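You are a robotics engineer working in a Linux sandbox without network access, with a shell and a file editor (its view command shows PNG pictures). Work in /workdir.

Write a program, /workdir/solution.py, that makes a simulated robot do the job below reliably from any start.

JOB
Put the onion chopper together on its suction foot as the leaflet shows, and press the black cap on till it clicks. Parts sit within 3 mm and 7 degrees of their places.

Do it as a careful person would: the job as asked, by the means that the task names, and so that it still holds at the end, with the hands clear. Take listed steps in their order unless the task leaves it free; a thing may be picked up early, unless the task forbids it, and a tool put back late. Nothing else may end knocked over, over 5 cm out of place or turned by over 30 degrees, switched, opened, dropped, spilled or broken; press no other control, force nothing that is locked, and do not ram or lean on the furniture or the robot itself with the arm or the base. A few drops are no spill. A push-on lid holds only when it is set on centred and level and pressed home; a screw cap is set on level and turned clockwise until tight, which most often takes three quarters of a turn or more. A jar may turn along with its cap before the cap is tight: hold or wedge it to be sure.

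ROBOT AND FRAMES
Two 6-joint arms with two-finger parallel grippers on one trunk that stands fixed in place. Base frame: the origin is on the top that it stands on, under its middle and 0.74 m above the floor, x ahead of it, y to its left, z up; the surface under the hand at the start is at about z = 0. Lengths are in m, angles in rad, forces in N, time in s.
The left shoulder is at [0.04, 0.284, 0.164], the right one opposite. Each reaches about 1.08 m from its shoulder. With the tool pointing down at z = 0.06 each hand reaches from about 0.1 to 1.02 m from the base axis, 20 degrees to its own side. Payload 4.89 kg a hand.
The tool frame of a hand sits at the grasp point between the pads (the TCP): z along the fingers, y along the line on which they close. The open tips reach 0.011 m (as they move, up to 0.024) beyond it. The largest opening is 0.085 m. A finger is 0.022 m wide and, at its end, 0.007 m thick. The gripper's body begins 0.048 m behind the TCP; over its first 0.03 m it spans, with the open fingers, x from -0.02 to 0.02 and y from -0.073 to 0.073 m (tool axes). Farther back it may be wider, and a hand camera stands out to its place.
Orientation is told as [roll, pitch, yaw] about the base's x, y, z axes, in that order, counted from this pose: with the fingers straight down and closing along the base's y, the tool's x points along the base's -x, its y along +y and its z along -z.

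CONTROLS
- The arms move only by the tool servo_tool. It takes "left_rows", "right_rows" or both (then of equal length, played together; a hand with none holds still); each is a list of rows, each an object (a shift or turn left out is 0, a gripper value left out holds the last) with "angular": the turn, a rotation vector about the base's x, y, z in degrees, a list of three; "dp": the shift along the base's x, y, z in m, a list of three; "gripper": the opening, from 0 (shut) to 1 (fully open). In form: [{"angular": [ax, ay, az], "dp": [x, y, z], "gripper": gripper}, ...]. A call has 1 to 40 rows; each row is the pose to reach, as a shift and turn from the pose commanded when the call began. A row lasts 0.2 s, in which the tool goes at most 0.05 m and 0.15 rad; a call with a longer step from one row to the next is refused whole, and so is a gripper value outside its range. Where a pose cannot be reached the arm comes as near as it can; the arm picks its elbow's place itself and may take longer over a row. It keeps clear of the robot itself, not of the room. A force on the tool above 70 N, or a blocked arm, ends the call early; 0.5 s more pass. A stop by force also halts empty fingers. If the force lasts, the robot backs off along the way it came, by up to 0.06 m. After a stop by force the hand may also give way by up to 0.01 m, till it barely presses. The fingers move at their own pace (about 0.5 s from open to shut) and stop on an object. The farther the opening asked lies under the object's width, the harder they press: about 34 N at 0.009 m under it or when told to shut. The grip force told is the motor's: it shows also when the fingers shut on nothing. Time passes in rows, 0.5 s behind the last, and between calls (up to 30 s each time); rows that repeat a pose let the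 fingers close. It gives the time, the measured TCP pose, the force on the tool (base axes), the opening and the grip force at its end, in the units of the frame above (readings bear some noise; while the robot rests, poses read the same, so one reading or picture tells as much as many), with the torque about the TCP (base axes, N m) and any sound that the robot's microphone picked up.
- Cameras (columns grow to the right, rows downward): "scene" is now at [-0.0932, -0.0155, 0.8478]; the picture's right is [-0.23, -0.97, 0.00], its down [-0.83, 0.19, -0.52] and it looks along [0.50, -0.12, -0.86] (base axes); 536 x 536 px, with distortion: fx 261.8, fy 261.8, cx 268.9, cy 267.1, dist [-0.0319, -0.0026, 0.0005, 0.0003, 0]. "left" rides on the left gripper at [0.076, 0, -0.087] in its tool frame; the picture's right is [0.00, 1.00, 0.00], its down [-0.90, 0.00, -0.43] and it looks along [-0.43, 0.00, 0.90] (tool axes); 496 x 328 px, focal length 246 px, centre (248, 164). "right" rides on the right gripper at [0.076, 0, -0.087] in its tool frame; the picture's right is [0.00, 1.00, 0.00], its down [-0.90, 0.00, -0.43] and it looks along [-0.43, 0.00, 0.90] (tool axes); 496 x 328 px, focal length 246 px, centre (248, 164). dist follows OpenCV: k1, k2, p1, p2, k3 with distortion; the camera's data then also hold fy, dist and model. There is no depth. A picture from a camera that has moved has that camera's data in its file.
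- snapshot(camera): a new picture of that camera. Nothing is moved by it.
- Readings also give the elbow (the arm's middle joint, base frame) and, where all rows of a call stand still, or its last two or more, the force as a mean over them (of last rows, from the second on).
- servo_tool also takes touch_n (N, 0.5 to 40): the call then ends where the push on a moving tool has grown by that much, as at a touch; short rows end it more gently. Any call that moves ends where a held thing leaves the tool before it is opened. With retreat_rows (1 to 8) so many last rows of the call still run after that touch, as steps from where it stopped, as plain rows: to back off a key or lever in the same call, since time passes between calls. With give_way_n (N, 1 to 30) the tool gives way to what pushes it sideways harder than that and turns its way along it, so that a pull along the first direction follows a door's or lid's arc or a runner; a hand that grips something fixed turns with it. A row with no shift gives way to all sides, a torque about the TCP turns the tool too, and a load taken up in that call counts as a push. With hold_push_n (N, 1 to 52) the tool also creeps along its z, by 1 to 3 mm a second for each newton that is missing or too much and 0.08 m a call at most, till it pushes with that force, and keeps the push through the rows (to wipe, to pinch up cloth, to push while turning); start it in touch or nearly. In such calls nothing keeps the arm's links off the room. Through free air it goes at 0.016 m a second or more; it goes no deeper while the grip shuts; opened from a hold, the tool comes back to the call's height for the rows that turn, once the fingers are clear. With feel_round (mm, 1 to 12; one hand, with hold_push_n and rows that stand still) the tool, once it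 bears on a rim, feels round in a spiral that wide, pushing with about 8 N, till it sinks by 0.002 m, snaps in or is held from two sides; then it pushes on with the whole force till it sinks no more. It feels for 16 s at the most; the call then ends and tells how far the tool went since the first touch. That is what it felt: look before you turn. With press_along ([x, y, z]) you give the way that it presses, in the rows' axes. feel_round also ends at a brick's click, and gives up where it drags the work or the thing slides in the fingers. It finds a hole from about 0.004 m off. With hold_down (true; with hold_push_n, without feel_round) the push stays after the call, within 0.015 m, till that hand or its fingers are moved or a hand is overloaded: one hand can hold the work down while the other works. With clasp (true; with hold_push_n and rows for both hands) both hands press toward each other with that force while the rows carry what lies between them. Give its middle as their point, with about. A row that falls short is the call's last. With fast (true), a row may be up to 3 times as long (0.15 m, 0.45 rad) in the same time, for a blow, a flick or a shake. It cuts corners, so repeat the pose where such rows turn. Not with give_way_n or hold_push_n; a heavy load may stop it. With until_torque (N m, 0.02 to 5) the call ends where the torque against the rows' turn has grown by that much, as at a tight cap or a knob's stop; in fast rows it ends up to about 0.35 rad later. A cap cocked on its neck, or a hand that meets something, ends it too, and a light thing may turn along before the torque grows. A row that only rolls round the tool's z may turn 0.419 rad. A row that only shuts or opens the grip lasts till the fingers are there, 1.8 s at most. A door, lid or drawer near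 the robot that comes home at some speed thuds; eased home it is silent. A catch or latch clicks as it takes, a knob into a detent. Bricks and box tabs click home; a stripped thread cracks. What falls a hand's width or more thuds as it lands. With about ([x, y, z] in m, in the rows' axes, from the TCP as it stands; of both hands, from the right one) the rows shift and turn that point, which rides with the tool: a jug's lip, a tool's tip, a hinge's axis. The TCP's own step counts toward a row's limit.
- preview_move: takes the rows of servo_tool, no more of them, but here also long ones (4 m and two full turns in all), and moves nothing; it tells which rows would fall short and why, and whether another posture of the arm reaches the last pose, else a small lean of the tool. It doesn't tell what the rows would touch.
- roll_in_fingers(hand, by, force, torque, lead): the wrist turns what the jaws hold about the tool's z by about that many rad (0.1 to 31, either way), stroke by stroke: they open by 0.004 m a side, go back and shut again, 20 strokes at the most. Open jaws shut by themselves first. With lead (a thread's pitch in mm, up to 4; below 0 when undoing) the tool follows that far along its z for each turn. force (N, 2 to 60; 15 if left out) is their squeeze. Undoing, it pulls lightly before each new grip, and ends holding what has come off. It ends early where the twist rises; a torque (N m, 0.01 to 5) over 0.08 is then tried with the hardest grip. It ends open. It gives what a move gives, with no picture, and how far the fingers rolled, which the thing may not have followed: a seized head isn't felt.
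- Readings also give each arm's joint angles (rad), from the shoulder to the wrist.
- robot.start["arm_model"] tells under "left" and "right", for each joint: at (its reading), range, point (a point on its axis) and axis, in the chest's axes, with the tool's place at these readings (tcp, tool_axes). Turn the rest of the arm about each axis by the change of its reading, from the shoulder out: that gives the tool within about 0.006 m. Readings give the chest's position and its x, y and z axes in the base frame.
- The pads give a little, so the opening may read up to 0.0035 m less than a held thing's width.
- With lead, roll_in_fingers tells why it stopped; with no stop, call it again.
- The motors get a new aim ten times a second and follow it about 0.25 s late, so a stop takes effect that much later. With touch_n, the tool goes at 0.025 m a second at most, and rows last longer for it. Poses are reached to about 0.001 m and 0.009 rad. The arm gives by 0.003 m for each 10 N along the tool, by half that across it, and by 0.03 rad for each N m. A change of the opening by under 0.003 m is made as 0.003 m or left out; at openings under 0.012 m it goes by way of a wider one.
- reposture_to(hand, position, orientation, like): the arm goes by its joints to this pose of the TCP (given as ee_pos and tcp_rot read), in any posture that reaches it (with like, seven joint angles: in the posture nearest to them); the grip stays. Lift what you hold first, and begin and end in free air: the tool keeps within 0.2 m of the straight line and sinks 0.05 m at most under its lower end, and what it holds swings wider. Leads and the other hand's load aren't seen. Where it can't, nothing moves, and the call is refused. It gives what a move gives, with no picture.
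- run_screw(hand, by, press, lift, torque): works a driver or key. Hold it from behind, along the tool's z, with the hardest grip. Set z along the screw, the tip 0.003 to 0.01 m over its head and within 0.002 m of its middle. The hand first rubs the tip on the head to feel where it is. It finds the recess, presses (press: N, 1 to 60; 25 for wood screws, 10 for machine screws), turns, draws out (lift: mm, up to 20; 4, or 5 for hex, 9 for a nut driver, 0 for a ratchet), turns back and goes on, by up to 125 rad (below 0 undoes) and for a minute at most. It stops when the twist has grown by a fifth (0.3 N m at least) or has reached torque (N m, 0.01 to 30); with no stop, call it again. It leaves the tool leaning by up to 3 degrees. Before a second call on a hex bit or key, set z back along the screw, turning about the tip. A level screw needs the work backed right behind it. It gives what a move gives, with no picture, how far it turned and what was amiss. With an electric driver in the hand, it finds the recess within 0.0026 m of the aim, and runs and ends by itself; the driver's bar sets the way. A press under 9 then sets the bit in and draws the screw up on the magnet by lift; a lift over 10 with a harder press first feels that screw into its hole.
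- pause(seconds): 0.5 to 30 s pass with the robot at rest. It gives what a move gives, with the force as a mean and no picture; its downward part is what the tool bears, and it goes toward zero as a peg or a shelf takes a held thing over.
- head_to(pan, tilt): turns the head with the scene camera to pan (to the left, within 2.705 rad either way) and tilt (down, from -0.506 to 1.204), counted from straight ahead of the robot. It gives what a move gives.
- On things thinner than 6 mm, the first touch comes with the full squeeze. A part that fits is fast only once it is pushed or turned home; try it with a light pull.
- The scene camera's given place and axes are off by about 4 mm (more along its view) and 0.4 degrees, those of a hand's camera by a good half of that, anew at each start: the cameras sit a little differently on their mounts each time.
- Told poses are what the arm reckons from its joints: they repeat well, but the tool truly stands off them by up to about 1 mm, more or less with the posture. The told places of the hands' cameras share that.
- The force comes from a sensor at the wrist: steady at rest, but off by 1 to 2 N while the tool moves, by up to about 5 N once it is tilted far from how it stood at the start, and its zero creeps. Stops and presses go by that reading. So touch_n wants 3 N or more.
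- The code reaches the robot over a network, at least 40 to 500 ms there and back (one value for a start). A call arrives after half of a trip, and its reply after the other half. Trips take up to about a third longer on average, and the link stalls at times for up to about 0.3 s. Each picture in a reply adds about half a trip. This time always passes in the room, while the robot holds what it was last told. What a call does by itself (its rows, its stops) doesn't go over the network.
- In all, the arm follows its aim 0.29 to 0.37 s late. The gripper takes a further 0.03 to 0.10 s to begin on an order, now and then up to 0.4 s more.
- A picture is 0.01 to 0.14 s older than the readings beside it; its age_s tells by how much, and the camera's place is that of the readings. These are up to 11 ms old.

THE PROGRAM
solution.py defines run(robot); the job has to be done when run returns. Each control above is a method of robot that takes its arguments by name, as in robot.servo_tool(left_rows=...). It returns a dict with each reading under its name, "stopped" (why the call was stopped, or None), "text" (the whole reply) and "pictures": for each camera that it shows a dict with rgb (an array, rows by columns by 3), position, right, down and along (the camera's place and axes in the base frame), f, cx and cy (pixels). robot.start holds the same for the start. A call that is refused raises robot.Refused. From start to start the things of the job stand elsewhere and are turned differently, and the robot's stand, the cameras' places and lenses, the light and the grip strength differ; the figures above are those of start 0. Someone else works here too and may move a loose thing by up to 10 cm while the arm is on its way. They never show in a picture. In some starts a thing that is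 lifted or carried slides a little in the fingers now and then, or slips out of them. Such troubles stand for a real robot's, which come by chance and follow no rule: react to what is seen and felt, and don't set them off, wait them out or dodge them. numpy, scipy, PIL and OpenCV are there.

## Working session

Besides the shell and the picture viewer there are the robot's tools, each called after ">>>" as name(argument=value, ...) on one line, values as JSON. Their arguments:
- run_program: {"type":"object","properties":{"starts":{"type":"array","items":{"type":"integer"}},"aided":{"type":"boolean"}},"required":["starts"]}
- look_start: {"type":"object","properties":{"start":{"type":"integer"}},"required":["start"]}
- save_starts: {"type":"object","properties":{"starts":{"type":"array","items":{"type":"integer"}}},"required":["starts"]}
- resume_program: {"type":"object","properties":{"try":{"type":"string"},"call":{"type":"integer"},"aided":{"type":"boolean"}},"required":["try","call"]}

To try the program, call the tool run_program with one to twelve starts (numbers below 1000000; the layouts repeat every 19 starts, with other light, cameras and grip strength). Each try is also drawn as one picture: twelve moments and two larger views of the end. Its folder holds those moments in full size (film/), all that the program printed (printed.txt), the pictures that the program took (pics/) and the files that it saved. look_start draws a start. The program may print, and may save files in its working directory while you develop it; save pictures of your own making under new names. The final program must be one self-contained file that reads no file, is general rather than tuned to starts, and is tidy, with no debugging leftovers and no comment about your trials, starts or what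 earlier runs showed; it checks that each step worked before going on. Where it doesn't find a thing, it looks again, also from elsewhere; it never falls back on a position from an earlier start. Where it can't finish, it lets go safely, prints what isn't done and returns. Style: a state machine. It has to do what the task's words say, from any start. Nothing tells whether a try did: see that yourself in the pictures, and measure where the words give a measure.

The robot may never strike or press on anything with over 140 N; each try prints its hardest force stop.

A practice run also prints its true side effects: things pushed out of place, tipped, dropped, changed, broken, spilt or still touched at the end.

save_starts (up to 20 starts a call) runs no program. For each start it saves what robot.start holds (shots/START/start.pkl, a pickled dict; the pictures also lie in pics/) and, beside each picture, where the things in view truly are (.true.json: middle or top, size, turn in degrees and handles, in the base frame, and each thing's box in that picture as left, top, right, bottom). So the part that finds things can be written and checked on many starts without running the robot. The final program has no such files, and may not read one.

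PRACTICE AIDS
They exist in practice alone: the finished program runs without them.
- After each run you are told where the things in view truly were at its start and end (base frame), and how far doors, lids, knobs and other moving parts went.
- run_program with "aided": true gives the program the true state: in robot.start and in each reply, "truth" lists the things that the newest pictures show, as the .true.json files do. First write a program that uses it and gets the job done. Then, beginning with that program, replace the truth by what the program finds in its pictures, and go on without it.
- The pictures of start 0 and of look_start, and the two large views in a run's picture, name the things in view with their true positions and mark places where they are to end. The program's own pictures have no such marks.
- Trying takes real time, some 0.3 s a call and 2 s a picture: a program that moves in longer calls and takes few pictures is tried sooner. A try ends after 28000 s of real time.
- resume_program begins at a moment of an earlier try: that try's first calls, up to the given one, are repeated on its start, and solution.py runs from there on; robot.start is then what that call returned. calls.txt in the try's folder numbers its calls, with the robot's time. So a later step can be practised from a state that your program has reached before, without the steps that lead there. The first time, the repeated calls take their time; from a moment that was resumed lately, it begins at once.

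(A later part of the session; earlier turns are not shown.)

```bash
cd /workdir; ls; wc -l src/*.py dev/*.py; ls runs | tail -20
```

```text
__pycache__
bak
dev
pics
runs
shots
solution.py
src
start0
   145 src/10_shapes.py
   165 src/20_vision.py
   124 src/30_find.py
   149 src/40_fit.py
   204 src/50_arms.py
   187 src/60_plan.py
   345 src/70_task.py
    10 dev/cmd.py
    24 dev/col.py
    26 dev/col2.py
    37 dev/common.py
    25 dev/data.py
    37 dev/ev.py
    39 dev/inject.py
    23 dev/leaf.py
     7 dev/leaf2.py
    35 dev/lib0.py
    40 dev/mot0.py
    35 dev/opt.py
    70 dev/rec.py
    31 dev/rect.py
     9 dev/show.py
  1311 dev/sol.py
    10 dev/t1.py
    19 dev/t10.py
    20 dev/t2.py
    22 dev/t3.py
    10 dev/t4.py
    48 dev/t5.py
     9 dev/t6.py
    27 dev/t7.py
    19 dev/t8.py
    22 dev/t9.py
    13 dev/thr.py
     8 dev/v1.py
    13 dev/v2.py
    25 dev/x1.py
    26 dev/x2.py
     8 dev/x3.py
  3377 total
016_start3
017_start3
018_start38
018_start39
018_start40
018_start42
018_start43
018_start44
018_start45
018_start46
018_start47
018_start48
018_start49
018_start50
019_start51
019_start52
019_start53
019_start54
019_start55
019_start56
```

```bash
cd /workdir; cat src/10_shapes.py src/20_vision.py
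```

```text
"""Assembles the onion chopper on its suction foot.

The hand cameras find each part by its colour and outline. A state machine then takes the parts in
the leaflet's order: look, grip, carry, thread on, check. Lengths are in m, angles in rad.
"""
from dataclasses import dataclass, field, replace
from enum import Enum, auto
from functools import cached_property, lru_cache
from heapq import heapify, heappop, heappush
from itertools import count, islice, product
from operator import itemgetter

import cv2
import numpy as np
from scipy.spatial import ConvexHull
from scipy.spatial.transform import Rotation

MM = 0.001
UP = np.array([0.0, 0.0, 1.0])
HANDS = ("left", "right")
SIDE = {"left": 1, "right": -1}
first = itemgetter(0)


# ---------------------------------------------------------------------------------------------
# Frames: 4 x 4 matrices
# ---------------------------------------------------------------------------------------------

def frame(place=(0, 0, 0), yaw=0.0, pitch=0.0, roll=0.0):
    result = np.eye(4)
    result[:3, :3] = Rotation.from_euler("xyz", [roll, pitch, yaw]).as_matrix()
    result[:3, 3] = place
    return result


def moved(pose, step):
    """The pose shifted by step[:3] and turned about its origin by the rotation vector step[3:]."""
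    result = pose.copy()
    result[:3, 3] += step[:3]
    if len(step) > 3:
        result[:3, :3] = cv2.Rodrigues(np.array(step[3:], float))[0] @ pose[:3, :3]
    return result


def difference(pose, other):
    """The step by which the pose has to be moved to give the other."""
    return np.r_[other[:3, 3] - pose[:3, 3], Rotation.from_matrix(other[:3, :3] @ pose[:3, :3].T).as_rotvec()]


def apply(pose, points):
    return points @ pose[:3, :3].T + pose[:3, 3]


def yaw_of(pose):
    return np.arctan2(pose[1, 0], pose[0, 0])


def lean_of(pose):
    return np.arccos(np.clip(pose[2, 2], -1, 1))


def wrap(angle, period=2 * np.pi):
    return (angle + period / 2) % period - period / 2


def raised(pose, height):
    return moved(pose, height * UP)


def at_height(pose, height):
    return raised(pose, height - pose[2, 3])


FINGERS_DOWN = np.diag([-1.0, 1.0, -1.0, 1.0])


def tool_frame(place, yaw=0.0, pitch=0.0, roll=0.0):
    """The tool's frame, with its angles counted from fingers straight down as the robot tells them."""
    return frame(place, yaw, pitch, roll) @ FINGERS_DOWN


def told_tool(reading, hand):
    return tool_frame(reading[hand + "_ee_pos"], *reading[hand + "_tcp_rot"][::-1])


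# ---------------------------------------------------------------------------------------------
# Shapes: every thing is a few convex pieces, given in mm from the middle of its underside
# ---------------------------------------------------------------------------------------------

def lathe(*profile, x=0.0, sides=48):
    """Corners of a round piece with these (radius, height) pairs."""
    turn = np.arange(sides) * 2 * np.pi / sides
    return MM * np.vstack([np.c_[x + r * np.cos(turn), r * np.sin(turn), np.full(sides, z)]
                           for r, z in profile])


def square(*profile):
    """Corners of a square piece with these (half width, height) pairs."""
    return MM * np.array([(a * w, b * w, z) for w, z in profile for a, b in ((1, 1), (-1, 1), (-1, -1), (1, -1))])


def slab(half_width, *outline):
    """Corners of a plate with this (x, z) outline."""
    return MM * np.array([(x, y, z) for x, z in outline for y in (-half_width, half_width)])


@dataclass
class Shape:
    colour: str
    pieces: list
    rims: list = field(default_factory=list)    # loops of sharp edges on top
    period: float = 0.0                         # it looks the same after this turn; 0 if round
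    dark: list = field(default_factory=list)    # black pieces of a coloured thing


def paddle(colour):
    blade = [(13, 3.5), (44, 3.5), (46.2, 6), (46.2, 7.5), (44, 10), (13, 8)]
    return Shape(colour, [lathe((14, 0), (14.5, 0.5), (14.5, 19.3), (13.8, 20)), slab(1.9, *blade),
                          slab(1.9, *[(-x, z) for x, z in blade])], rims=[square((7, 20))], period=np.pi)


def shaft(height):
    """The spindle from this height up."""
    return [square((7, height), (7, 113), (5.7, 115)), lathe((3.7, 115), (3.7, 122.5), (2.3, 124), sides=24)]


KNOB_AT = 64
SHAPES = {
    "leaflet": Shape("paper", [slab(210, (-96, 0), (58, 266), (96, 0))], period=2 * np.pi),
    "lid": Shape("white", [lathe((63, 7), (63, 11)), lathe((19, 11), (19, 30)),
                           lathe((52, 0), (55.5, 4), (55.5, 7))], rims=[lathe((10.5, 30))]),
    "foot": Shape("white", [lathe((65, 5), (64, 27))], dark=[lathe((72, 0), (69, 5))]),
    "guard": Shape("yellow", [lathe((48, 0), (48, 3)), lathe((15.3, 3), (15.3, 14))],
                   rims=[lathe((10.5, 14))]),
    "green": paddle("green"),
    "orange": paddle("orange"),
    "spacer": Shape("blue", [lathe((15.5, 0), (15.5, 14))], rims=[lathe((10.5, 14))]),
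    "crank": Shape("red", [lathe((14, 0), (14.5, 0.5), (14.5, 13.3), (13.8, 14)),
                           slab(8.6, (10, 2), (KNOB_AT, 2), (KNOB_AT, 7), (10, 7))],
                   rims=[square((7, 14))], period=2 * np.pi,
                   dark=[lathe((9, 7), (10.6, 32), (10.8, 36.5), (9, 41.5), (4.5, 44), x=KNOB_AT, sides=24)]),
    "spindle": Shape("black", [lathe((18, 0), (18, 6)), *shaft(6)], period=np.pi / 2),
    "cap": Shape("black", [lathe((12, 0), (13, 1), (13, 13.5), (10.5, 16))]),
    "bowl": Shape("clear", [lathe((52.5, 0), (60, 80))], rims=[lathe((60, 80))]),
}


# ---------------------------------------------------------------------------------------------
# The robot's own outline
# ---------------------------------------------------------------------------------------------

ARM_BASE = {"left": np.array([0.06, 0.42]), "right": np.array([0.06, -0.42])}
FULL_OPENING = 0.085


def fingertip_reach(opening):
    """How far the tips stand beyond the TCP; the fingers swing on 57 mm links."""
    return np.sqrt(0.0572 ** 2 - (0.0376 - (FULL_OPENING - opening) / 2) ** 2) - 0.032


def finger_pieces(opening):
    """The fingers and the palm as convex pieces in the tool's frame."""
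    y, z = opening / 2, fingertip_reach(opening)
    outlines = [(0.011, [(y, z), (y + 0.008, z), (y + 0.02, z - 0.036), (y, z - 0.038)]),
                (0.014, [(y + 0.002, z - 0.036), (y + 0.02, z - 0.03), (y + 0.033, z - 0.05),
                         (0.07, -0.09), (0.03, -0.09)]),
                (0.02, [(y + 0.002, z - 0.04), (y + 0.014, z - 0.046), (0.02, -0.08),
                        (0.006, -0.075)]),
                (0.02, [(0, -0.05), (0.03, -0.05), (0.03, -0.08), (0, -0.08)])]
    return [np.array([(x, side * a, b) for a, b in outline for x in (-half, half)])
            for half, outline in outlines for side in (-1, 1)]


def robot_pieces(reading, arms=HANDS):
    """The mast, both arms' bases, and the shoulder and upper arm of these arms, in the base frame."""
    pieces = [lathe((50, 0), (50, 25), (35, 115)), slab(24, (-70, 60), (78, 60), (78, 118), (-70, 118)),
              slab(30, (-110, 60), (-25, 60), (-60, 500), (-140, 500))]
    ball = lathe((30, -60), (62, -30), (62, 30), (30, 60), sides=12)
    pieces += [lathe(*profile, sides=24) + np.r_[base, 0] for base in ARM_BASE.values()
               for profile in ([(76, 0), (76, 18), (62, 30)], [(62, 30), (62, 230)])]
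    for hand in arms:
        base = np.r_[ARM_BASE[hand], 0]
        heading = -SIDE[hand] * reading[hand + "_joint angles"][0]
        inward = SIDE[hand] * np.array([np.sin(heading), -np.cos(heading), 0])
        shoulder, elbow = base + 0.164 * UP, np.array(reading[hand + "_elbow"])
        pieces += [np.vstack([ball + shoulder, ball + shoulder + 0.15 * inward]),
                   np.vstack([ball + shoulder + 0.137 * inward, ball + elbow + 0.13 * inward])]
    return pieces


# ---------------------------------------------------------------------------------------------
# Pictures
# ---------------------------------------------------------------------------------------------

TABLE = slab(760, (-130, 0), (780, 0))


def ramp(value, low, high):
    return np.clip((value - low) / (high - low), 0, 1)


def colour_share(colour, red, blue, light):
    """How surely pixels have this colour, from their log tint and brightness against the wood."""
    pale = blue - red
    if colour == "green":
        return ramp(-red, 0.12, 0.32) * ramp(-blue - 0.3 * red, -0.08, 0.08) * ramp(blue - 2.5 * red, -0.1, 0.2)
    if colour == "orange":
        return ramp(-pale, 0.13, 0.33) * ramp(red, 0.0, 0.1) * ramp(-blue, -0.03, 0.08)
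    if colour == "yellow":
        return ramp(-blue, 0.15, 0.45) * ramp(-red, -0.08, 0.0) * ramp(-blue + 1.5 * red, -0.1, 0.1)
    if colour == "blue":
        return ramp(pale, 0.6, 0.85) * ramp(blue, 0.2, 0.35)
    if colour == "red":
        return ramp(red, 0.1, 0.35) * ramp(blue, -0.12, 0.0)
    if colour == "white":
        return ramp(pale, 0.22, 0.42) * ramp(light, -0.35, -0.05) * ramp(-pale, -0.9, -0.7)
    if colour == "black":
        return ramp(pale, 0.1, 0.26) * ramp(-light, 0.05, 0.35) * ramp(blue, 0.0, 0.1) * ramp(-pale, -0.95, -0.75)
    if colour == "paper":
        return ramp(np.hypot(red, blue), 0.1, 0.22)
    return ramp(pale, -0.1, 0.4)


class View:
    """A picture of a hand's camera, with the tool's pose and the pixels that nothing hides."""

    def __init__(self, picture, hand, reading, mount):
        self.hand, self.mount = hand, mount
        self.tool = told_tool(reading, hand)
        self.told = np.eye(4)
        self.told[:3] = np.c_[picture["right"], picture["down"], picture["along"], picture["position"]]
        self.focal = picture["f"]
        self.centre = np.array([picture["cx"], picture["cy"]]) - 0.5
        self.rgb = cv2.GaussianBlur(picture["rgb"].astype(np.float32), (0, 0), 0.6)
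        self.size = self.rgb.shape[:2]
        fingers = [apply(self.tool, piece) for piece in finger_pieces(reading[hand + "_grip_width"])]
        self.clear = ~self.cover(fingers + robot_pieces(reading), 3)
        log = np.log(self.rgb + 6)
        tint = np.dstack([log[..., 0] - log[..., 1], log[..., 2] - log[..., 1], log.mean(2)])
        wood = self.clear & (abs(tint[..., 0] - 0.3) < 0.17) & (abs(tint[..., 1] + 0.38) < 0.2)
        self.tint = tint - np.median(tint[wood if wood.sum() > 500 else self.clear], axis=0)
        self.shares = {}

    @cached_property
    def table(self):
        """The pixels within the outline of the wooden top."""
        wood = self.clear & self.cover([TABLE]) & (np.hypot(self.tint[..., 0], self.tint[..., 1]) < 0.09)
        _, labels, boxes, _ = cv2.connectedComponentsWithStats(np.uint8(~grown(~wood, 2)))
        large = np.isin(labels, 1 + np.nonzero(boxes[1:, 4] > 0.2 * boxes[1:, 4].max(initial=0))[0])
        mask = np.zeros(self.size, np.uint8)
        if large.any():
            cv2.fillConvexPoly(mask, cv2.convexHull(np.int32(np.argwhere(large)[:, ::-1])), 1)
        return grown(mask, 4)

    @property
    def camera(self):
        return self.told @ self.mount

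    def share(self, colour):
        if colour not in self.shares:
            self.shares[colour] = colour_share(colour, *self.tint.transpose(2, 0, 1))
        return self.shares[colour]

    def project(self, points, camera=None):
        camera = self.camera if camera is None else camera
        local = (points - camera[:3, 3]) @ camera[:3, :3]
        return self.centre + self.focal * local[..., :2] / np.maximum(local[..., 2:], 0.01)

    def point_at(self, pixel, height):
        """Where the pixel's ray comes down to this height."""
        camera = self.camera
        ray = camera[:3, :3] @ np.r_[(pixel - self.centre) / self.focal, 1]
        return camera[:3, 3] + ray * (height - camera[2, 3]) / min(ray[2], -0.05)

    def cover(self, pieces, margin=0, corner=(0, 0), size=None):
        """The pixels that these convex pieces cover, within a window of the picture."""
        mask = np.zeros(size or self.size, np.uint8)
        camera = self.camera
        for piece in pieces:
            piece = in_front(piece, camera)
            if len(piece):
                pixels = np.clip(self.project(piece, camera) - corner, -20000, 20000)
                cv2.fillConvexPoly(mask, cv2.convexHull(np.int32(pixels * 16)), 1, shift=4)
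        return grown(mask, margin)

    def read(self, image, pixels):
        pixels = np.float32(pixels)
        return cv2.remap(image, pixels[..., 0], pixels[..., 1], cv2.INTER_LINEAR)


def in_front(piece, camera):
    """The part of a convex piece that lies in front of the camera."""
    depth = (piece - camera[:3, 3]) @ camera[:3, 2] - 0.015
    if depth.min() >= 0:
        return piece
    front, back = depth > 0, depth <= 0
    share = depth[front, None] / (depth[front, None] - depth[back])
    cut = piece[front, None] + share[..., None] * (piece[back] - piece[front, None])
    return np.vstack([piece[front], cut.reshape(-1, 3)])


def grown(mask, margin):
    if margin:
        disc = cv2.getStructuringElement(cv2.MORPH_ELLIPSE, (2 * margin + 1,) * 2)
        mask = cv2.dilate(np.uint8(mask), disc)
    return mask > 0


def placed(shape, pose, dark=True):
    return [apply(pose, piece) for piece in shape.pieces + (shape.dark if dark else [])]
```

```bash
cd /workdir; cat src/30_find.py src/40_fit.py
```

```text
# ---------------------------------------------------------------------------------------------
# Finding a thing: match its drawn shape against the pixels of its colour
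# ---------------------------------------------------------------------------------------------

class Search:
    """The evidence that one picture holds for one shape; 0 where the picture is blocked."""

    def __init__(self, view, shape, others):
        self.view, self.shape = view, shape
        field_of_search = view.cover([TABLE]) if shape.colour == "paper" else view.table
        self.open = view.clear & field_of_search & ~view.cover(others, 2)
        self.evidence = np.float32((view.share(shape.colour) - 0.5) * self.open)

    def stencil(self, pose):
        """Weights that sum to +1 inside the shape and -1 on a band round it, and their corner."""
        pixels = self.view.project(np.vstack(placed(self.shape, pose)))
        band = int(np.clip(0.07 * np.ptp(pixels, axis=0).min() + 1, 2, 6))
        corner = np.int32(np.maximum(pixels.min(0) - band - 2, -250))
        width, height = np.int32(np.minimum(pixels.max(0) + band + 3, 750)) - corner
        if min(width, height) < 5:
            return None
        window = dict(corner=corner, size=(height, width))
        black = self.view.cover([apply(pose, piece) for piece in self.shape.dark], **window)
        body = self.view.cover(placed(self.shape, pose, dark=False), **window)
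        if self.shape.colour == "red":
            body &= ~black
        if body.sum() < 12:
            return None
        edge = body & grown(~body, band + 1)
        around = grown(body, band) & ~body
        weights = (body / body.sum() + edge / max(edge.sum(), 1)) / 2 - around / max(around.sum(), 1)
        return np.float32(weights), corner

    def slide(self, pose, reach):
        """The best match within so many pixels, and the pose moved there."""
        stencil = self.stencil(pose)
        if stencil is None:
            return 0.0, pose
        weights, corner = stencil
        window = crop(self.evidence, corner - reach, np.array(weights.shape[::-1]) + 2 * reach)
        _, score, _, best = cv2.minMaxLoc(cv2.matchTemplate(window, weights, cv2.TM_CCORR))
        middle = np.vstack(placed(self.shape, pose)).mean(0)
        pixel = self.view.project(middle) + best - reach
        return score, moved(pose, self.view.point_at(pixel, middle[2]) - middle)

    def rate(self, pose):
        """The contrast between the shape and its surround, and how much of both the picture shows."""
        stencil = self.stencil(pose)
        if stencil is None:
            return 0.0, 0.0
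        weights, corner = stencil
        size = weights.shape[::-1]
        seen, sums = weights * crop(np.float32(self.open), corner, size), weights * crop(self.evidence, corner, size)
        inside, outside = seen[weights > 0].sum(), -seen[weights < 0].sum()
        if min(inside, outside) < 0.03:
            return 0.0, 0.0
        return sums[weights > 0].sum() / inside + sums[weights < 0].sum() / outside, inside * outside

    def candidates(self, rests):
        """The best matches among these resting poses, tried on every tile that has the colour."""
        tile, found = 56, []
        middle = np.vstack(self.shape.pieces).mean(0)
        least = -0.2 if self.shape.colour == "clear" else 0.0
        for top in range(0, self.view.size[0], tile):
            for left in range(0, self.view.size[1], tile):
                window = np.s_[top:top + tile, left:left + tile]
                rows, columns = np.nonzero((self.evidence[window] > least) & self.open[window])
                if len(rows) < 12:
                    continue
                pixel = np.array([left + columns.mean(), top + rows.mean()])
                tries = []
                for rest in rests:
                    point = apply(rest, middle)
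                    tries.append(self.slide(moved(rest, self.view.point_at(pixel, point[2]) - point), 40))
                found += sorted(tries, key=lambda match: -match[0])[:2]
        best = sorted(found, key=lambda match: -match[0])[:6]
        return [self.slide(self.slide(pose, 20)[1], 8)[1] for score, pose in best if score > 0.1]


def crop(image, corner, size):
    shift = np.float32([[1, 0, -corner[0]], [0, 1, -corner[1]]])
    return cv2.warpAffine(image, shift, (int(size[0]), int(size[1])), flags=cv2.INTER_NEAREST)


def match(searches, pose):
    """How well a pose fits in all pictures together: 1 at best, about 0 on bare wood."""
    contrast, shown = np.transpose([search.rate(pose) for search in searches])
    return contrast @ shown / (shown.sum() + 0.2)


def climb(searches, pose, period):
    """Moves a pose over the table, and turns it, while the match grows."""
    score = match(searches, pose)
    size = np.ptp(np.vstack(searches[0].shape.pieces), axis=0).max()
    for step in (0.008, 0.004, 0.002, 0.001):
        if period and step == 0.002:
            turned = [moved(pose, (0, 0, 0, 0, 0, turn)) for turn in np.arange(0, period, 0.07)]
            score, pose = max(((match(searches, other), other) for other in turned), key=lambda each: each[0])
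        steps = [(step, 0, 0), (0, step, 0)] + [(0, 0, 0, 0, 0, 2 * step / size)] * (period > 0)
        for _ in range(12):
            tries = [moved(pose, sign * np.array(way)) for way in steps for sign in (-1, 1)]
            scores = [match(searches, other) for other in tries]
            if max(scores) <= score:
                break
            score, pose = max(scores), tries[int(np.argmax(scores))]
    return score, pose


def upright_rests(name):
    if name == "leaflet":
        return [frame(yaw=yaw) for yaw in np.arange(-0.6, 0.61, 0.15)]
    period = SHAPES[name].period
    return [frame(yaw=yaw) for yaw in np.arange(0, period or 0.1, np.pi / 12 if period > 2 else 0.4)]


def find(name, views, others, rests=None):
    """The best match for a thing and its pose; others are pieces that are known to be elsewhere."""
    searches = [Search(view, SHAPES[name], others) for view in views]
    poses = [pose for search in searches for pose in search.candidates(rests or upright_rests(name))]
    poses.sort(key=lambda pose: -match(searches, pose))
    results = [climb(searches, pose, SHAPES[name].period) for pose in poses[:2]]
    return max(results, key=lambda result: result[0], default=(0.0, None))


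# ---------------------------------------------------------------------------------------------
# Measuring a thing: fit its outline to the edges in the pictures
# ---------------------------------------------------------------------------------------------

def outline(view, shape, pose, others):
    """Points of the shape's outline and rims that the view shows, their image normals, and kinds."""
    pieces = shape.pieces + shape.dark
    loops = []
    for number, piece in enumerate(pieces):
        pixels = view.project(apply(pose, piece))
        loops.append((piece[cv2.convexHull(np.float32(pixels), returnPoints=False)[:, 0]], number))
    loops += [(rim, -1) for rim in shape.rims]
    blocked = np.float32(~view.clear | view.cover(others, 2))
    blocked[[0, -1]] = blocked[:, [0, -1]] = 1
    result = []
    for loop, number in loops:
        loop = np.vstack([loop, loop[:1]])
        run = np.r_[0, np.linalg.norm(np.diff(view.project(apply(pose, loop)), axis=0), axis=1).cumsum()]
        at = np.linspace(0, run[-1], int(np.clip(run[-1] / 2, 12, 400)), endpoint=False)
        points = np.transpose([np.interp(at, run, loop[:, axis]) for axis in range(3)])
        pixels = view.project(apply(pose, points))
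        along = np.roll(pixels, -1, 0) - np.roll(pixels, 1, 0)
        normals = np.c_[along[:, 1], -along[:, 0]] / np.linalg.norm(along, axis=1, keepdims=True).clip(1e-6)
        normals *= np.sign(np.sum(normals * (pixels - pixels.mean(0))))
        hidden = blocked
        if number >= 0:
            rest = [apply(pose, piece) for other, piece in enumerate(pieces) if other != number]
            hidden = np.maximum(blocked, view.cover(rest))
        shown = (view.read(hidden, (pixels + 1.5 * normals)[None])[0] < 0.3) & (view.read(blocked, pixels[None])[0] < 0.3)
        shown &= (pixels > 3).all(1) & (pixels < np.array(view.size[::-1]) - 4).all(1)
        kind = 0 if number < 0 else 1 if number < len(shape.pieces) else 2
        result.append((points[shown], normals[shown], np.full(shown.sum(), kind)))
    return [np.concatenate(column) for column in zip(*result)]


@dataclass
class Edges:
    points: np.ndarray      # on the shape
    normals: np.ndarray     # in the picture
    outer: np.ndarray       # whether a point is on the outline, not on a rim
    pixels: np.ndarray      # where its edge was found
    weights: np.ndarray

    def misses(self, view, pose, bloom, camera=None):
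        """How far the drawn shape is off the edges; bloom is by how much the lens widens things."""
        drawn = view.project(apply(pose, self.points), camera)
        return np.sum((drawn - self.pixels) * self.normals, axis=1) + bloom * self.outer


def edges(view, shape, pose, others, reach):
    """The edge found within so many pixels of each point of the shape's outline."""
    points, normals, kinds = outline(view, shape, pose, others)
    if not len(points):
        return Edges(points, normals, kinds, normals, kinds)
    pixels = view.project(apply(pose, points))
    offsets = np.arange(-reach - 1, reach + 1.01, 0.5)
    lines = pixels[:, None] + offsets[:, None] * normals[:, None]
    aside = normals[:, None, ::-1] * [1, -1]

    def slope(image):
        profile = np.mean([view.read(image, lines + k * aside) for k in (-1, 0, 1)], axis=0)
        return profile[:, 2:] - profile[:, :-2]

    strength = np.linalg.norm(slope(view.rgb), axis=2)
    offsets = offsets[1:-1]
    if reach > 2:
        fall = np.where(kinds[:, None] == 2, -slope(view.share("black")), -slope(view.share(shape.colour)))
        strength = np.where(kinds[:, None] > 0, np.sqrt(strength * 80 * fall.clip(0.002)), strength)
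    peak = 1 + np.argmax((strength * np.exp(-0.5 * (offsets / (1.5 * reach)) ** 2))[:, 1:-1], axis=1)
    before, top, after = [strength[np.arange(len(peak)), peak + k] for k in (-1, 0, 1)]
    fine = 0.5 * (after - before) / np.maximum(2 * top - before - after, 1e-6)
    found = pixels + (offsets[peak] + 0.5 * fine.clip(-1, 1))[:, None] * normals
    return Edges(points, normals, kinds > 0, found, ramp(top, 1, 5) * (abs(fine) < 1.5))


def solve(residuals, weights, spread, start, scale):
    """Robust least squares; spread is how far each unknown is expected to lie from zero."""
    free = np.nonzero(spread)[0]
    unknowns = start.copy()
    for _ in range(4):
        errors = residuals(unknowns)
        slopes = np.transpose([(residuals(unknowns + 1e-5 * np.eye(len(start))[k]) - errors) / 1e-5
                               for k in free])
        weighted = slopes.T * 0.3 * weights / (1 + (errors / scale) ** 2) ** 2
        stiffness = 1 / spread[free] ** 2
        unknowns[free] -= np.linalg.solve(weighted @ slopes + np.diag(stiffness),
                                          weighted @ errors + stiffness * unknowns[free])
    return unknowns


def fit(views, shape, guess, spread, others=(), reaches=(7, 4, 2, 1.5)):
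    """Refines a pose by shifts and turns in its own axes; also gives the share of edges that agree."""
    def pose_for(unknowns):
        return guess @ moved(np.eye(4), unknowns[:6])

    def residuals(unknowns):
        return np.concatenate([each.misses(view, pose_for(unknowns), unknowns[6]) for view, each in zip(views, found)])

    unknowns = np.zeros(7)
    for reach in reaches:
        found = [edges(view, shape, pose_for(unknowns), others, reach) for view in views]
        weights = np.concatenate([each.weights for each in found])
        if len(weights) < 12:
            return 0.0, guess
        unknowns = solve(residuals, weights, np.r_[spread, 0.3], unknowns, 0.3 + 0.4 * reach)
    return np.mean(weights * (abs(residuals(unknowns)) < 0.8)), pose_for(unknowns)


def best_fit(views, shape, guesses, spread, others=()):
    """The best of the fits from these guesses; the first guess stands unless another is clearly better."""
    results = [fit(views, shape, guess, spread, others, (4, 2, 1.5)) for guess in guesses]
    results += [fit(views, shape, guess, spread, others, (14, 7, 4, 2, 1.5))
                for guess in (guesses[0], max(results, key=first)[1])]
    best = max(results, key=first)
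    return results[0] if results[0][0] > best[0] - 0.06 else fit(views, shape, best[1], spread, others, (2, 1.5))


def measure_hold(view, name, hold):
    """How well a held part is seen, and its pose in the tool's frame, where it may have slid."""
    shape = SHAPES[name]
    turns = (0, -0.15, 0.15, -0.3, 0.3) if shape.period > 2 else (0,)
    slides = [frame((0, 0, down)) @ hold @ frame(yaw=turn) for down in (0, 0.004, 0.008, 0.012) for turn in turns]
    slides += [frame((side * along, 0, 0.002), pitch=side * tip) @ hold for side in (-1, 1)
               for along, tip in ((0.004, 0), (0.008, 0), (0, 0.07), (0, 0.15), (0, 0.25))]
    spread = [0.0015, 0.001, 0.002, 0, 0.03, 0.05 * (len(turns) > 1)]
    agreement, pose = best_fit([view], shape, [view.tool @ slide for slide in slides], spread)
    pose = np.linalg.inv(view.tool) @ pose
    return agreement, moved(pose, (0, hold[1, 3] - pose[1, 3], 0))


def calibrate(views, shape, guess, others):
    """Finds how one camera sits on its mount, and where a round fixed thing stands in its views."""
    def residuals(unknowns):
        mount, pose = moved(np.eye(4), unknowns[:6]), moved(guess, [*unknowns[6:8], 0])
        return np.concatenate([each.misses(view, pose, unknowns[8], view.told @ mount)
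                               for view, each in zip(views, found)])

    unknowns = np.zeros(9)
    for reach in (7, 4, 2, 1.5):
        for view in views:
            view.mount = moved(np.eye(4), unknowns[:6])
        found = [edges(view, shape, moved(guess, [*unknowns[6:8], 0]), others, reach) for view in views]
        weights = np.concatenate([each.weights for each in found])
        unknowns = solve(residuals, weights, np.array([0.002] * 3 + [0.003] * 3 + [0.02, 0.02, 0.1]),
                         unknowns, 0.3 + 0.4 * reach)
    agreement = np.mean(weights * (abs(residuals(unknowns)) < 0.8))
    return agreement, moved(np.eye(4), unknowns[:6]), moved(guess, [*unknowns[6:8], 0])
```

```bash
cd /workdir; cat src/50_arms.py
```

```text
# ---------------------------------------------------------------------------------------------
# Moving the arms
# ---------------------------------------------------------------------------------------------

def wrist_of(hand, tool):
    """How far the wrist is from the arm's base, and the heading of the arm."""
    offset = (tool[:3, 3] - 0.242 * tool[:3, 2])[:2] - ARM_BASE[hand]
    distance = np.linalg.norm(offset)
    return distance, np.arctan2(offset[1], offset[0]) + SIDE[hand] * np.arcsin(min(1, 0.133 / distance))


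def twist_of(hand, tool):
    """About the angle of the last joint."""
    return wrap(yaw_of(tool @ FINGERS_DOWN) - wrist_of(hand, tool)[1])


def path(hand, start, goal, step):
    """Poses on a straight line, bent round the arm's base where needed, that spare the wrist."""
    def numbers(tool):
        x, y = tool[:2, 3] - ARM_BASE[hand]
        roll, pitch, _ = Rotation.from_matrix((tool @ FINGERS_DOWN)[:3, :3]).as_euler("xyz")
        yaw = wrist_of(hand, tool)[1] + twist_of(hand, tool)
        return np.array([np.hypot(x, y), np.arctan2(y, x), tool[2, 3], yaw, pitch, roll])

    line = np.linspace(numbers(start), numbers(goal), 200)
    swing = abs(line[:, 1] - line[0, 1]) + 1e-9
    radius = np.minimum(line[:, 0], 0.36)
    if swing[-1] < np.pi:
        chord = np.sin(swing[-1]) / (np.sin(swing) / line[-1, 0] + np.sin(swing[::-1]) / line[0, 0])
        radius = np.maximum(radius, chord if swing[-1] > 0.001 else line[:, 0])
    radius[[0, -1]] = line[[0, -1], 0]
    line[:, :2] = ARM_BASE[hand] + radius[:, None] * np.c_[np.cos(line[:, 1]), np.sin(line[:, 1])]
    change = np.diff(line, axis=0)
    effort = np.maximum(np.linalg.norm(change[:, :3], axis=1) / step, abs(change[:, 3:]).sum(1) / 0.14)
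    rows = np.r_[0, np.cumsum(effort + 1e-9)]
    at = np.linspace(0, rows[-1], int(rows[-1]) + 2)[1:]
    return [tool_frame(row[:3], *row[3:]) for row in np.transpose([np.interp(at, rows, each) for each in line.T])]


def rows_for(start, poses):
    """Rows for the robot; their rotation vectors run on smoothly past half a turn."""
    rows, last = [], np.zeros(3)
    for pose in poses:
        turn = Rotation.from_matrix(pose[:3, :3] @ start[:3, :3].T).as_rotvec()
        if np.linalg.norm(turn - last) > np.pi:
            turn = turn * (1 - 2 * np.pi / np.linalg.norm(turn))
        rows.append({"dp": (pose[:3, 3] - start[:3, 3]).tolist(), "angular": np.degrees(turn).tolist()})
        last = turn
    return rows


class Setback(Exception):
    """A step did not work."""


class Arms:
    """The robot's controls, with the newest reading."""

    def __init__(self, robot):
        self.robot, self.reading = robot, robot.start
        self.aim = {hand: self.tool(hand) for hand in HANDS}    # the poses last commanded
        self.mount = {hand: np.eye(4) for hand in HANDS}
        self.held_width = None                                  # of the part in the fingers
        self.heard = ""

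    def tool(self, hand):
        return told_tool(self.reading, hand)

    def opening(self, hand):
        return self.reading[hand + "_grip_width"]

    def servo(self, hand, rows, **options):
        """Plays the rows; gives by how much the tool is off the last of them."""
        self.reading = self.robot.servo_tool(**{hand + "_rows": rows}, **options)
        self.heard += str(self.reading.get("heard", ""))
        aim = moved(self.aim[hand], [*rows[-1].get("dp", (0, 0, 0)), *np.radians(rows[-1].get("angular", (0, 0, 0)))])
        error = difference(aim, self.tool(hand))
        miss = np.linalg.norm(error * (1, 1, 1, 0.1, 0.1, 0.1))
        self.aim[hand] = moved(aim, error * (0.25 if miss < 0.002 and not self.reading["stopped"] else 1))
        if self.held_width and self.opening(hand) < 0.5 * self.held_width:
            self.held_width = None
            raise Setback("it slipped out of the fingers")
        return miss

    def follow(self, hand, poses, **options):
        """Takes the tool through these poses; tells whether it arrived."""
        for row in range(0, len(poses), 38):
            batch = poses[row:row + 38]
            miss = self.servo(hand, rows_for(self.aim[hand], batch + batch[-1:]), **options)
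            if miss > 0.005 or self.reading["stopped"]:
                return False
        return True

    def move(self, hand, goal, step=0.03, **options):
        return self.follow(hand, path(hand, self.aim[hand], goal, step), **options)

    def rise(self, hand, height):
        if self.aim[hand][2, 3] < height:
            self.move(hand, at_height(self.aim[hand], height), step=0.02)

    def settle(self, hand, goal):
        """Moves gently to a nearby pose."""
        if not (self.move(hand, goal, step=0.01) or self.move(hand, goal, step=0.01)):
            raise Setback("the hand was held up")

    def reaches(self, hand, poses):
        text = self.robot.preview_move(**{hand + "_rows": rows_for(self.aim[hand], poses)})["text"]
        return "fall short" not in text

    def set_fingers(self, hand, opening):
        self.held_width = None
        self.servo(hand, [{"gripper": min(1.0, opening / FULL_OPENING)}] * 3)

    def has_clicked(self):
        return "snap" in self.heard or "click" in self.heard

    def look(self, hand):
        picture = self.robot.snapshot(camera=hand)["pictures"][hand]
        return View(picture, hand, self.reading, self.mount[hand])


# ---------------------------------------------------------------------------------------------
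# Keeping clear of things
# ---------------------------------------------------------------------------------------------

HAND_BODY = [lathe((40, -78), (45, -100), (45, -290), sides=12),
             slab(28, (20, -120), (20, -85), (70, -68), (98, -80), (85, -120))]


def surface(piece, spacing=0.004):
    """Points spread over the surface of a convex piece."""
    points = []
    for a, b, c in piece[ConvexHull(piece).simplices]:
        across, along = [np.linspace(0, 1, int(length / spacing) + 2) for length in
                         (np.linalg.norm(c - b), max(np.linalg.norm(b - a), np.linalg.norm(c - a)))]
        points.append((a + along[:, None, None] * (b - a + across[:, None] * (c - b))).reshape(-1, 3))
    points = np.vstack(points)
    return points[np.unique(np.round(points / spacing), axis=0, return_index=True)[1]]


@lru_cache(maxsize=None)
def surface_of(name):
    points = np.vstack([surface(piece, 0.008 if name == "leaflet" else 0.004)
                        for piece in placed(SHAPES[name], np.eye(4))])
    open_top = (points[:, 2] > 0.079) & (np.hypot(points[:, 0], points[:, 1]) < 0.057)
    return points[~open_top] if name == "bowl" else points


class Solid:
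    """Convex pieces that move together."""

    def __init__(self, pieces):
        self.corners = np.vstack(pieces)
        self.hulls = [(piece.min(0), piece.max(0), np.unique(ConvexHull(piece).equations.round(6), axis=0))
                      for piece in pieces]

    def clearance(self, pose, points, limit=0.03):
        """The gap to the nearest of these points, up to the limit."""
        points = (points - pose[:3, 3]) @ pose[:3, :3]
        points = points[((points > self.corners.min(0) - limit) & (points < self.corners.max(0) + limit)).all(1)]
        gap = limit
        for low, high, planes in self.hulls:
            near = points[((points > low - gap) & (points < high + gap)).all(1)]
            gap = (near @ planes[:, :3].T + planes[:, 3]).max(1).min(initial=gap)
            if gap < 0:
                break
        return gap


@lru_cache(maxsize=None)
def empty_hand(opening):
    return Solid(finger_pieces(opening) + HAND_BODY)


def loaded_hand(opening, name, hold):
    return Solid(finger_pieces(opening) + HAND_BODY + placed(SHAPES[name], hold))


def route(hand, start, goal, solid, things, robot, least_height):
    """Poses from start to goal that rise no more than the things and the robot's parts on the way demand."""
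    def is_free(pose):
        return solid.clearance(pose, things) > 0.022 and solid.clearance(pose, robot, 0.005) > 0.002

    line = [start] + path(hand, start, goal, 0.035)
    needs = []
    for pose in line:
        height = 0.45
        while height > least_height and is_free(at_height(pose, height - 0.015)):
            height = max(height - 0.015, least_height)
        needs.append(height)
    if max(needs) >= 0.45:
        return None
    needs[0], needs[-1] = max(needs[0], start[2, 3]), max(needs[-1], goal[2, 3])
    heights = np.minimum(np.maximum.accumulate(needs), np.maximum.accumulate(needs[::-1])[::-1])
    poses = [start]
    for pose, height in zip(line[1:] + [None], [*np.maximum(heights[:-1], heights[1:]), goal[2, 3]]):
        if abs(height - poses[-1][2, 3]) > 0.001:
            poses += path(hand, poses[-1], at_height(poses[-1], height), 0.03)
            poses.append(poses[-1])
        if pose is not None:
            poses.append(at_height(pose, height))
    return poses[1:]
```

```bash
cd /workdir; cat src/60_plan.py
```

```text
# ---------------------------------------------------------------------------------------------
# The leaflet's steps, and the ways to hold each part
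# ---------------------------------------------------------------------------------------------

@dataclass
class Grip:
    tips: float                 # height of the fingertips over the part's underside
    width: float
    along: float = 0.0          # distance from the part's axis; only a grip on the axis serves to fit it
    yaws: tuple = (0,)
    most_lean: float = 0.8


@dataclass
class Step:
    name: str
    seat: float                 # height of the part's underside in the finished chopper
    entry: float                # height above which its underside meets nothing
    grips: list
    yaw: float = 0.0            # against the spindle, as the leaflet draws it

    @property
    def keyed(self):
        """Whether its bore is square."""
        return SHAPES[self.name].period >= np.pi


SPINDLE_TOP = 0.144
STEPS = [
    Step("bowl", 0.016, 0.029, [Grip(0.022, 0.006, most_lean=0)]),
    Step("spindle", 0.020, 0.062, [Grip(0.092, 0.014)]),
    Step("green", 0.026, SPINDLE_TOP, [Grip(0.005, 0.029)], yaw=np.pi / 2),
    Step("spacer", 0.046, SPINDLE_TOP, [Grip(0.002, 0.031)]),
    Step("orange", 0.060, SPINDLE_TOP, [Grip(0.005, 0.029)]),
    Step("guard", 0.080, SPINDLE_TOP, [Grip(0.004, 0.0305)]),
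    Step("lid", 0.088, SPINDLE_TOP, [Grip(0.014, 0.038)]),
    Step("crank", 0.118, SPINDLE_TOP, [Grip(0.002, 0.029, yaws=(0, np.pi)),
                                       Grip(0.001, 0.018, along=0.034, yaws=(0, np.pi)),
                                       Grip(0.02, 0.02, along=KNOB_AT * MM, yaws=np.arange(8) * np.pi / 4)],
         yaw=-np.pi / 2),
    Step("cap", 0.135, SPINDLE_TOP, [Grip(0.002, 0.026)]),
]
STEP_NAMES = [step.name for step in STEPS]
LEANS = (0, 0.15, -0.15, 0.3, -0.3, 0.5, -0.5, 0.65, -0.65, 0.8, -0.8)
MOST_LEAN_TO_FIT = 0.55
RELEASE_GAP = 0.014


@dataclass
class Grasp:
    hand: str
    hold: np.ndarray            # the part's pose in the tool's frame
    width: float
    opening: float              # of the fingers on their way down
    direct: bool                # whether the part can be fitted without setting it down and gripping anew

    def tool_at(self, pose):
        return pose @ np.linalg.inv(self.hold)


def turns_of(name):
    """The turns about its axis after which a part is as good as before."""
    return [frame(yaw=yaw) for yaw in np.arange(0, 2 * np.pi - 0.01, SHAPES[name].period or np.pi / 8)]


def grasps_of(step, hand):
    """Every way for a hand to hold the part, with its cost."""
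    for grip in step.grips:
        for yaw, lean, spare in product(grip.yaws, LEANS, (0.026, RELEASE_GAP)):
            if abs(lean) <= grip.most_lean:
                pads = (grip.along, 0, grip.tips + 0.009 * np.cos(lean) + 0.011 * abs(np.sin(lean)))
                tool = tool_frame(pads, yaw, lean) @ frame((0.009 - fingertip_reach(grip.width)) * UP)
                direct = not grip.along and abs(lean) < MOST_LEAN_TO_FIT
                cost = 4 * abs(lean) + 20 * (0.026 - spare) + 2 * (not direct)
                yield cost, Grasp(hand, np.linalg.inv(tool), grip.width, grip.width + spare, direct)


def awkwardness(hand, tool):
    """Grows as a pose nears the ends of the arm's reach; infinite beyond them."""
    distance, twist = wrist_of(hand, tool)[0], abs(twist_of(hand, tool))
    if not 0.22 < distance < 0.92 or twist > 2.85 or lean_of(tool @ FINGERS_DOWN) > 0.9:
        return np.inf
    return ramp(-distance, -0.3, -0.24) + distance + ramp(distance, 0.8, 0.92) + 0.1 * twist


def other_than(hand):
    return HANDS[1 - HANDS.index(hand)]


def parking_pose(hand):
    """Behind the arm's base, where it leaves the whole table to the other arm."""
    place = ARM_BASE[hand] + 0.4 * np.array([np.cos(2.55), SIDE[hand] * np.sin(2.55)])
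    return tool_frame((*place, 0.36), SIDE[hand] * 2.89)


# Rounds of places from which the left hand looks over the table, as (x, y, yaw, pitch); the right mirrors them.
OUTLOOKS = [[(0.46, 0.4, 0, 0.3), (0.24, 0.13, -0.3, 0.445), (0.48, 0.06, 0, 0.3)],
            [(0.34, 0.62, -0.8, 0.3), (0.42, 0.24, -2.0, 0.2), (0.3, -0.05, -0.9, 0.3)]]


# ---------------------------------------------------------------------------------------------
# What is known of the table, and the plans that follow from it
# ---------------------------------------------------------------------------------------------

class Scene:
    def __init__(self, reading):
        self.poses = {}             # of all things but the part in the hand
        self.foot = {}              # as each arm reckons it
        self.spindle_yaw = 0.0
        self.around = {}            # for each hand, points on the robot with the other arm parked
        for hand in HANDS:
            self.note_robot(hand, robot_pieces(reading, ()))

    def note_robot(self, hand, pieces):
        self.around[hand] = np.vstack([surface(piece, 0.008) for piece in pieces])

    def pieces(self, names):
        return [piece for name in names if name in self.poses for piece in placed(SHAPES[name], self.poses[name])]

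    def points(self, names):
        return np.vstack([np.empty((0, 3))] + [apply(self.poses[name], surface_of(name))
                                               for name in names if name in self.poses])

    def all_but(self, *left_out):
        return [name for name in self.poses if name not in left_out]

    def pickups(self, step):
        """Grasps with room for the hand, cheapest first, each with the turn of the part that it is meant for."""
        queue, order = [], count()
        for hand in HANDS:
            for cost, grasp in grasps_of(step, hand):
                for turn in turns_of(step.name):
                    pose = self.poses[step.name] @ turn
                    queue.append((cost + awkwardness(hand, grasp.tool_at(pose)), next(order), False, grasp, pose))
        heapify(queue)
        obstacles = {hand: np.vstack([self.points(self.all_but(step.name)), self.around[hand]]) for hand in HANDS}
        while queue and queue[0][0] < np.inf:
            cost, _, checked, grasp, pose = heappop(queue)
            if checked:
                yield grasp, pose
                continue
            tool, solid = grasp.tool_at(pose), empty_hand(grasp.opening)
            gap = min(solid.clearance(raised(tool, up), obstacles[grasp.hand], 0.015) for up in (0, 0.03, 0.06))
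            if gap > 0.002 and apply(tool, solid.corners)[:, 2].min() > 0:
                if grasp.direct:
                    seat_cost = self.seats(step, grasp)[0][0]
                    grasp = replace(grasp, direct=seat_cost < np.inf)
                    cost += 0.3 * seat_cost if grasp.direct else 3
                heappush(queue, (cost + 150 * (0.015 - gap), next(order), True, grasp, pose))

    def seats(self, step, grasp):
        """The equally good turns of the part in its seat, each with its cost for the hand, cheapest first."""
        seat = self.foot[grasp.hand] @ frame(step.seat * UP, self.spindle_yaw + step.yaw)
        obstacles = np.vstack([self.points(["leaflet"]), self.around[grasp.hand]])
        solid, options = empty_hand(grasp.width + RELEASE_GAP), []
        for turn in turns_of(step.name):
            tool = grasp.tool_at(seat @ turn)
            options.append((awkwardness(grasp.hand, tool) + 100 * (0.02 - solid.clearance(tool, obstacles, 0.02)),
                            seat @ turn))
        return sorted(options, key=first)

    def stopping_height(self, step, grasp, seat):
        """How far over the seat the palm or the fingers come to the spindle or the bowl; below 0 if they don't."""
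        fitted = [name for name in ("bowl", "spindle") if STEP_NAMES.index(name) < STEP_NAMES.index(step.name)]
        obstacles, solid = self.points(fitted), empty_hand(grasp.width + RELEASE_GAP)
        height = step.entry - step.seat
        while height > -0.004 and solid.clearance(grasp.tool_at(raised(seat, height - 0.002)), obstacles) > 0.005:
            height -= 0.002
        return height

    def free_spots(self, name, grasp, near):
        """Upright poses on the open table where the part can be set down, best first."""
        obstacles = np.vstack([self.points(self.poses), self.around[grasp.hand]])
        solid = loaded_hand(grasp.width + RELEASE_GAP, name, grasp.hold)
        options = []
        for place in product(np.arange(0.22, 0.52, 0.03), np.arange(-0.48, 0.49, 0.03)):
            room = np.linalg.norm(obstacles[:, :2] - place, axis=1).min()
            if room > 0.04 and min(np.linalg.norm(base - place) for base in ARM_BASE.values()) > 0.28:
                for yaw in np.arange(8) * np.pi / 4:
                    pose = frame((*place, 0), yaw)
                    options.append((40 * max(0.11 - room, 0) + 2 * np.linalg.norm(near[:2] - place)
                                    + awkwardness(grasp.hand, grasp.tool_at(pose)), pose))
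        for cost, pose in sorted(options, key=first):
            if cost < np.inf and solid.clearance(grasp.tool_at(pose), obstacles) > 0.012:
                yield pose
```

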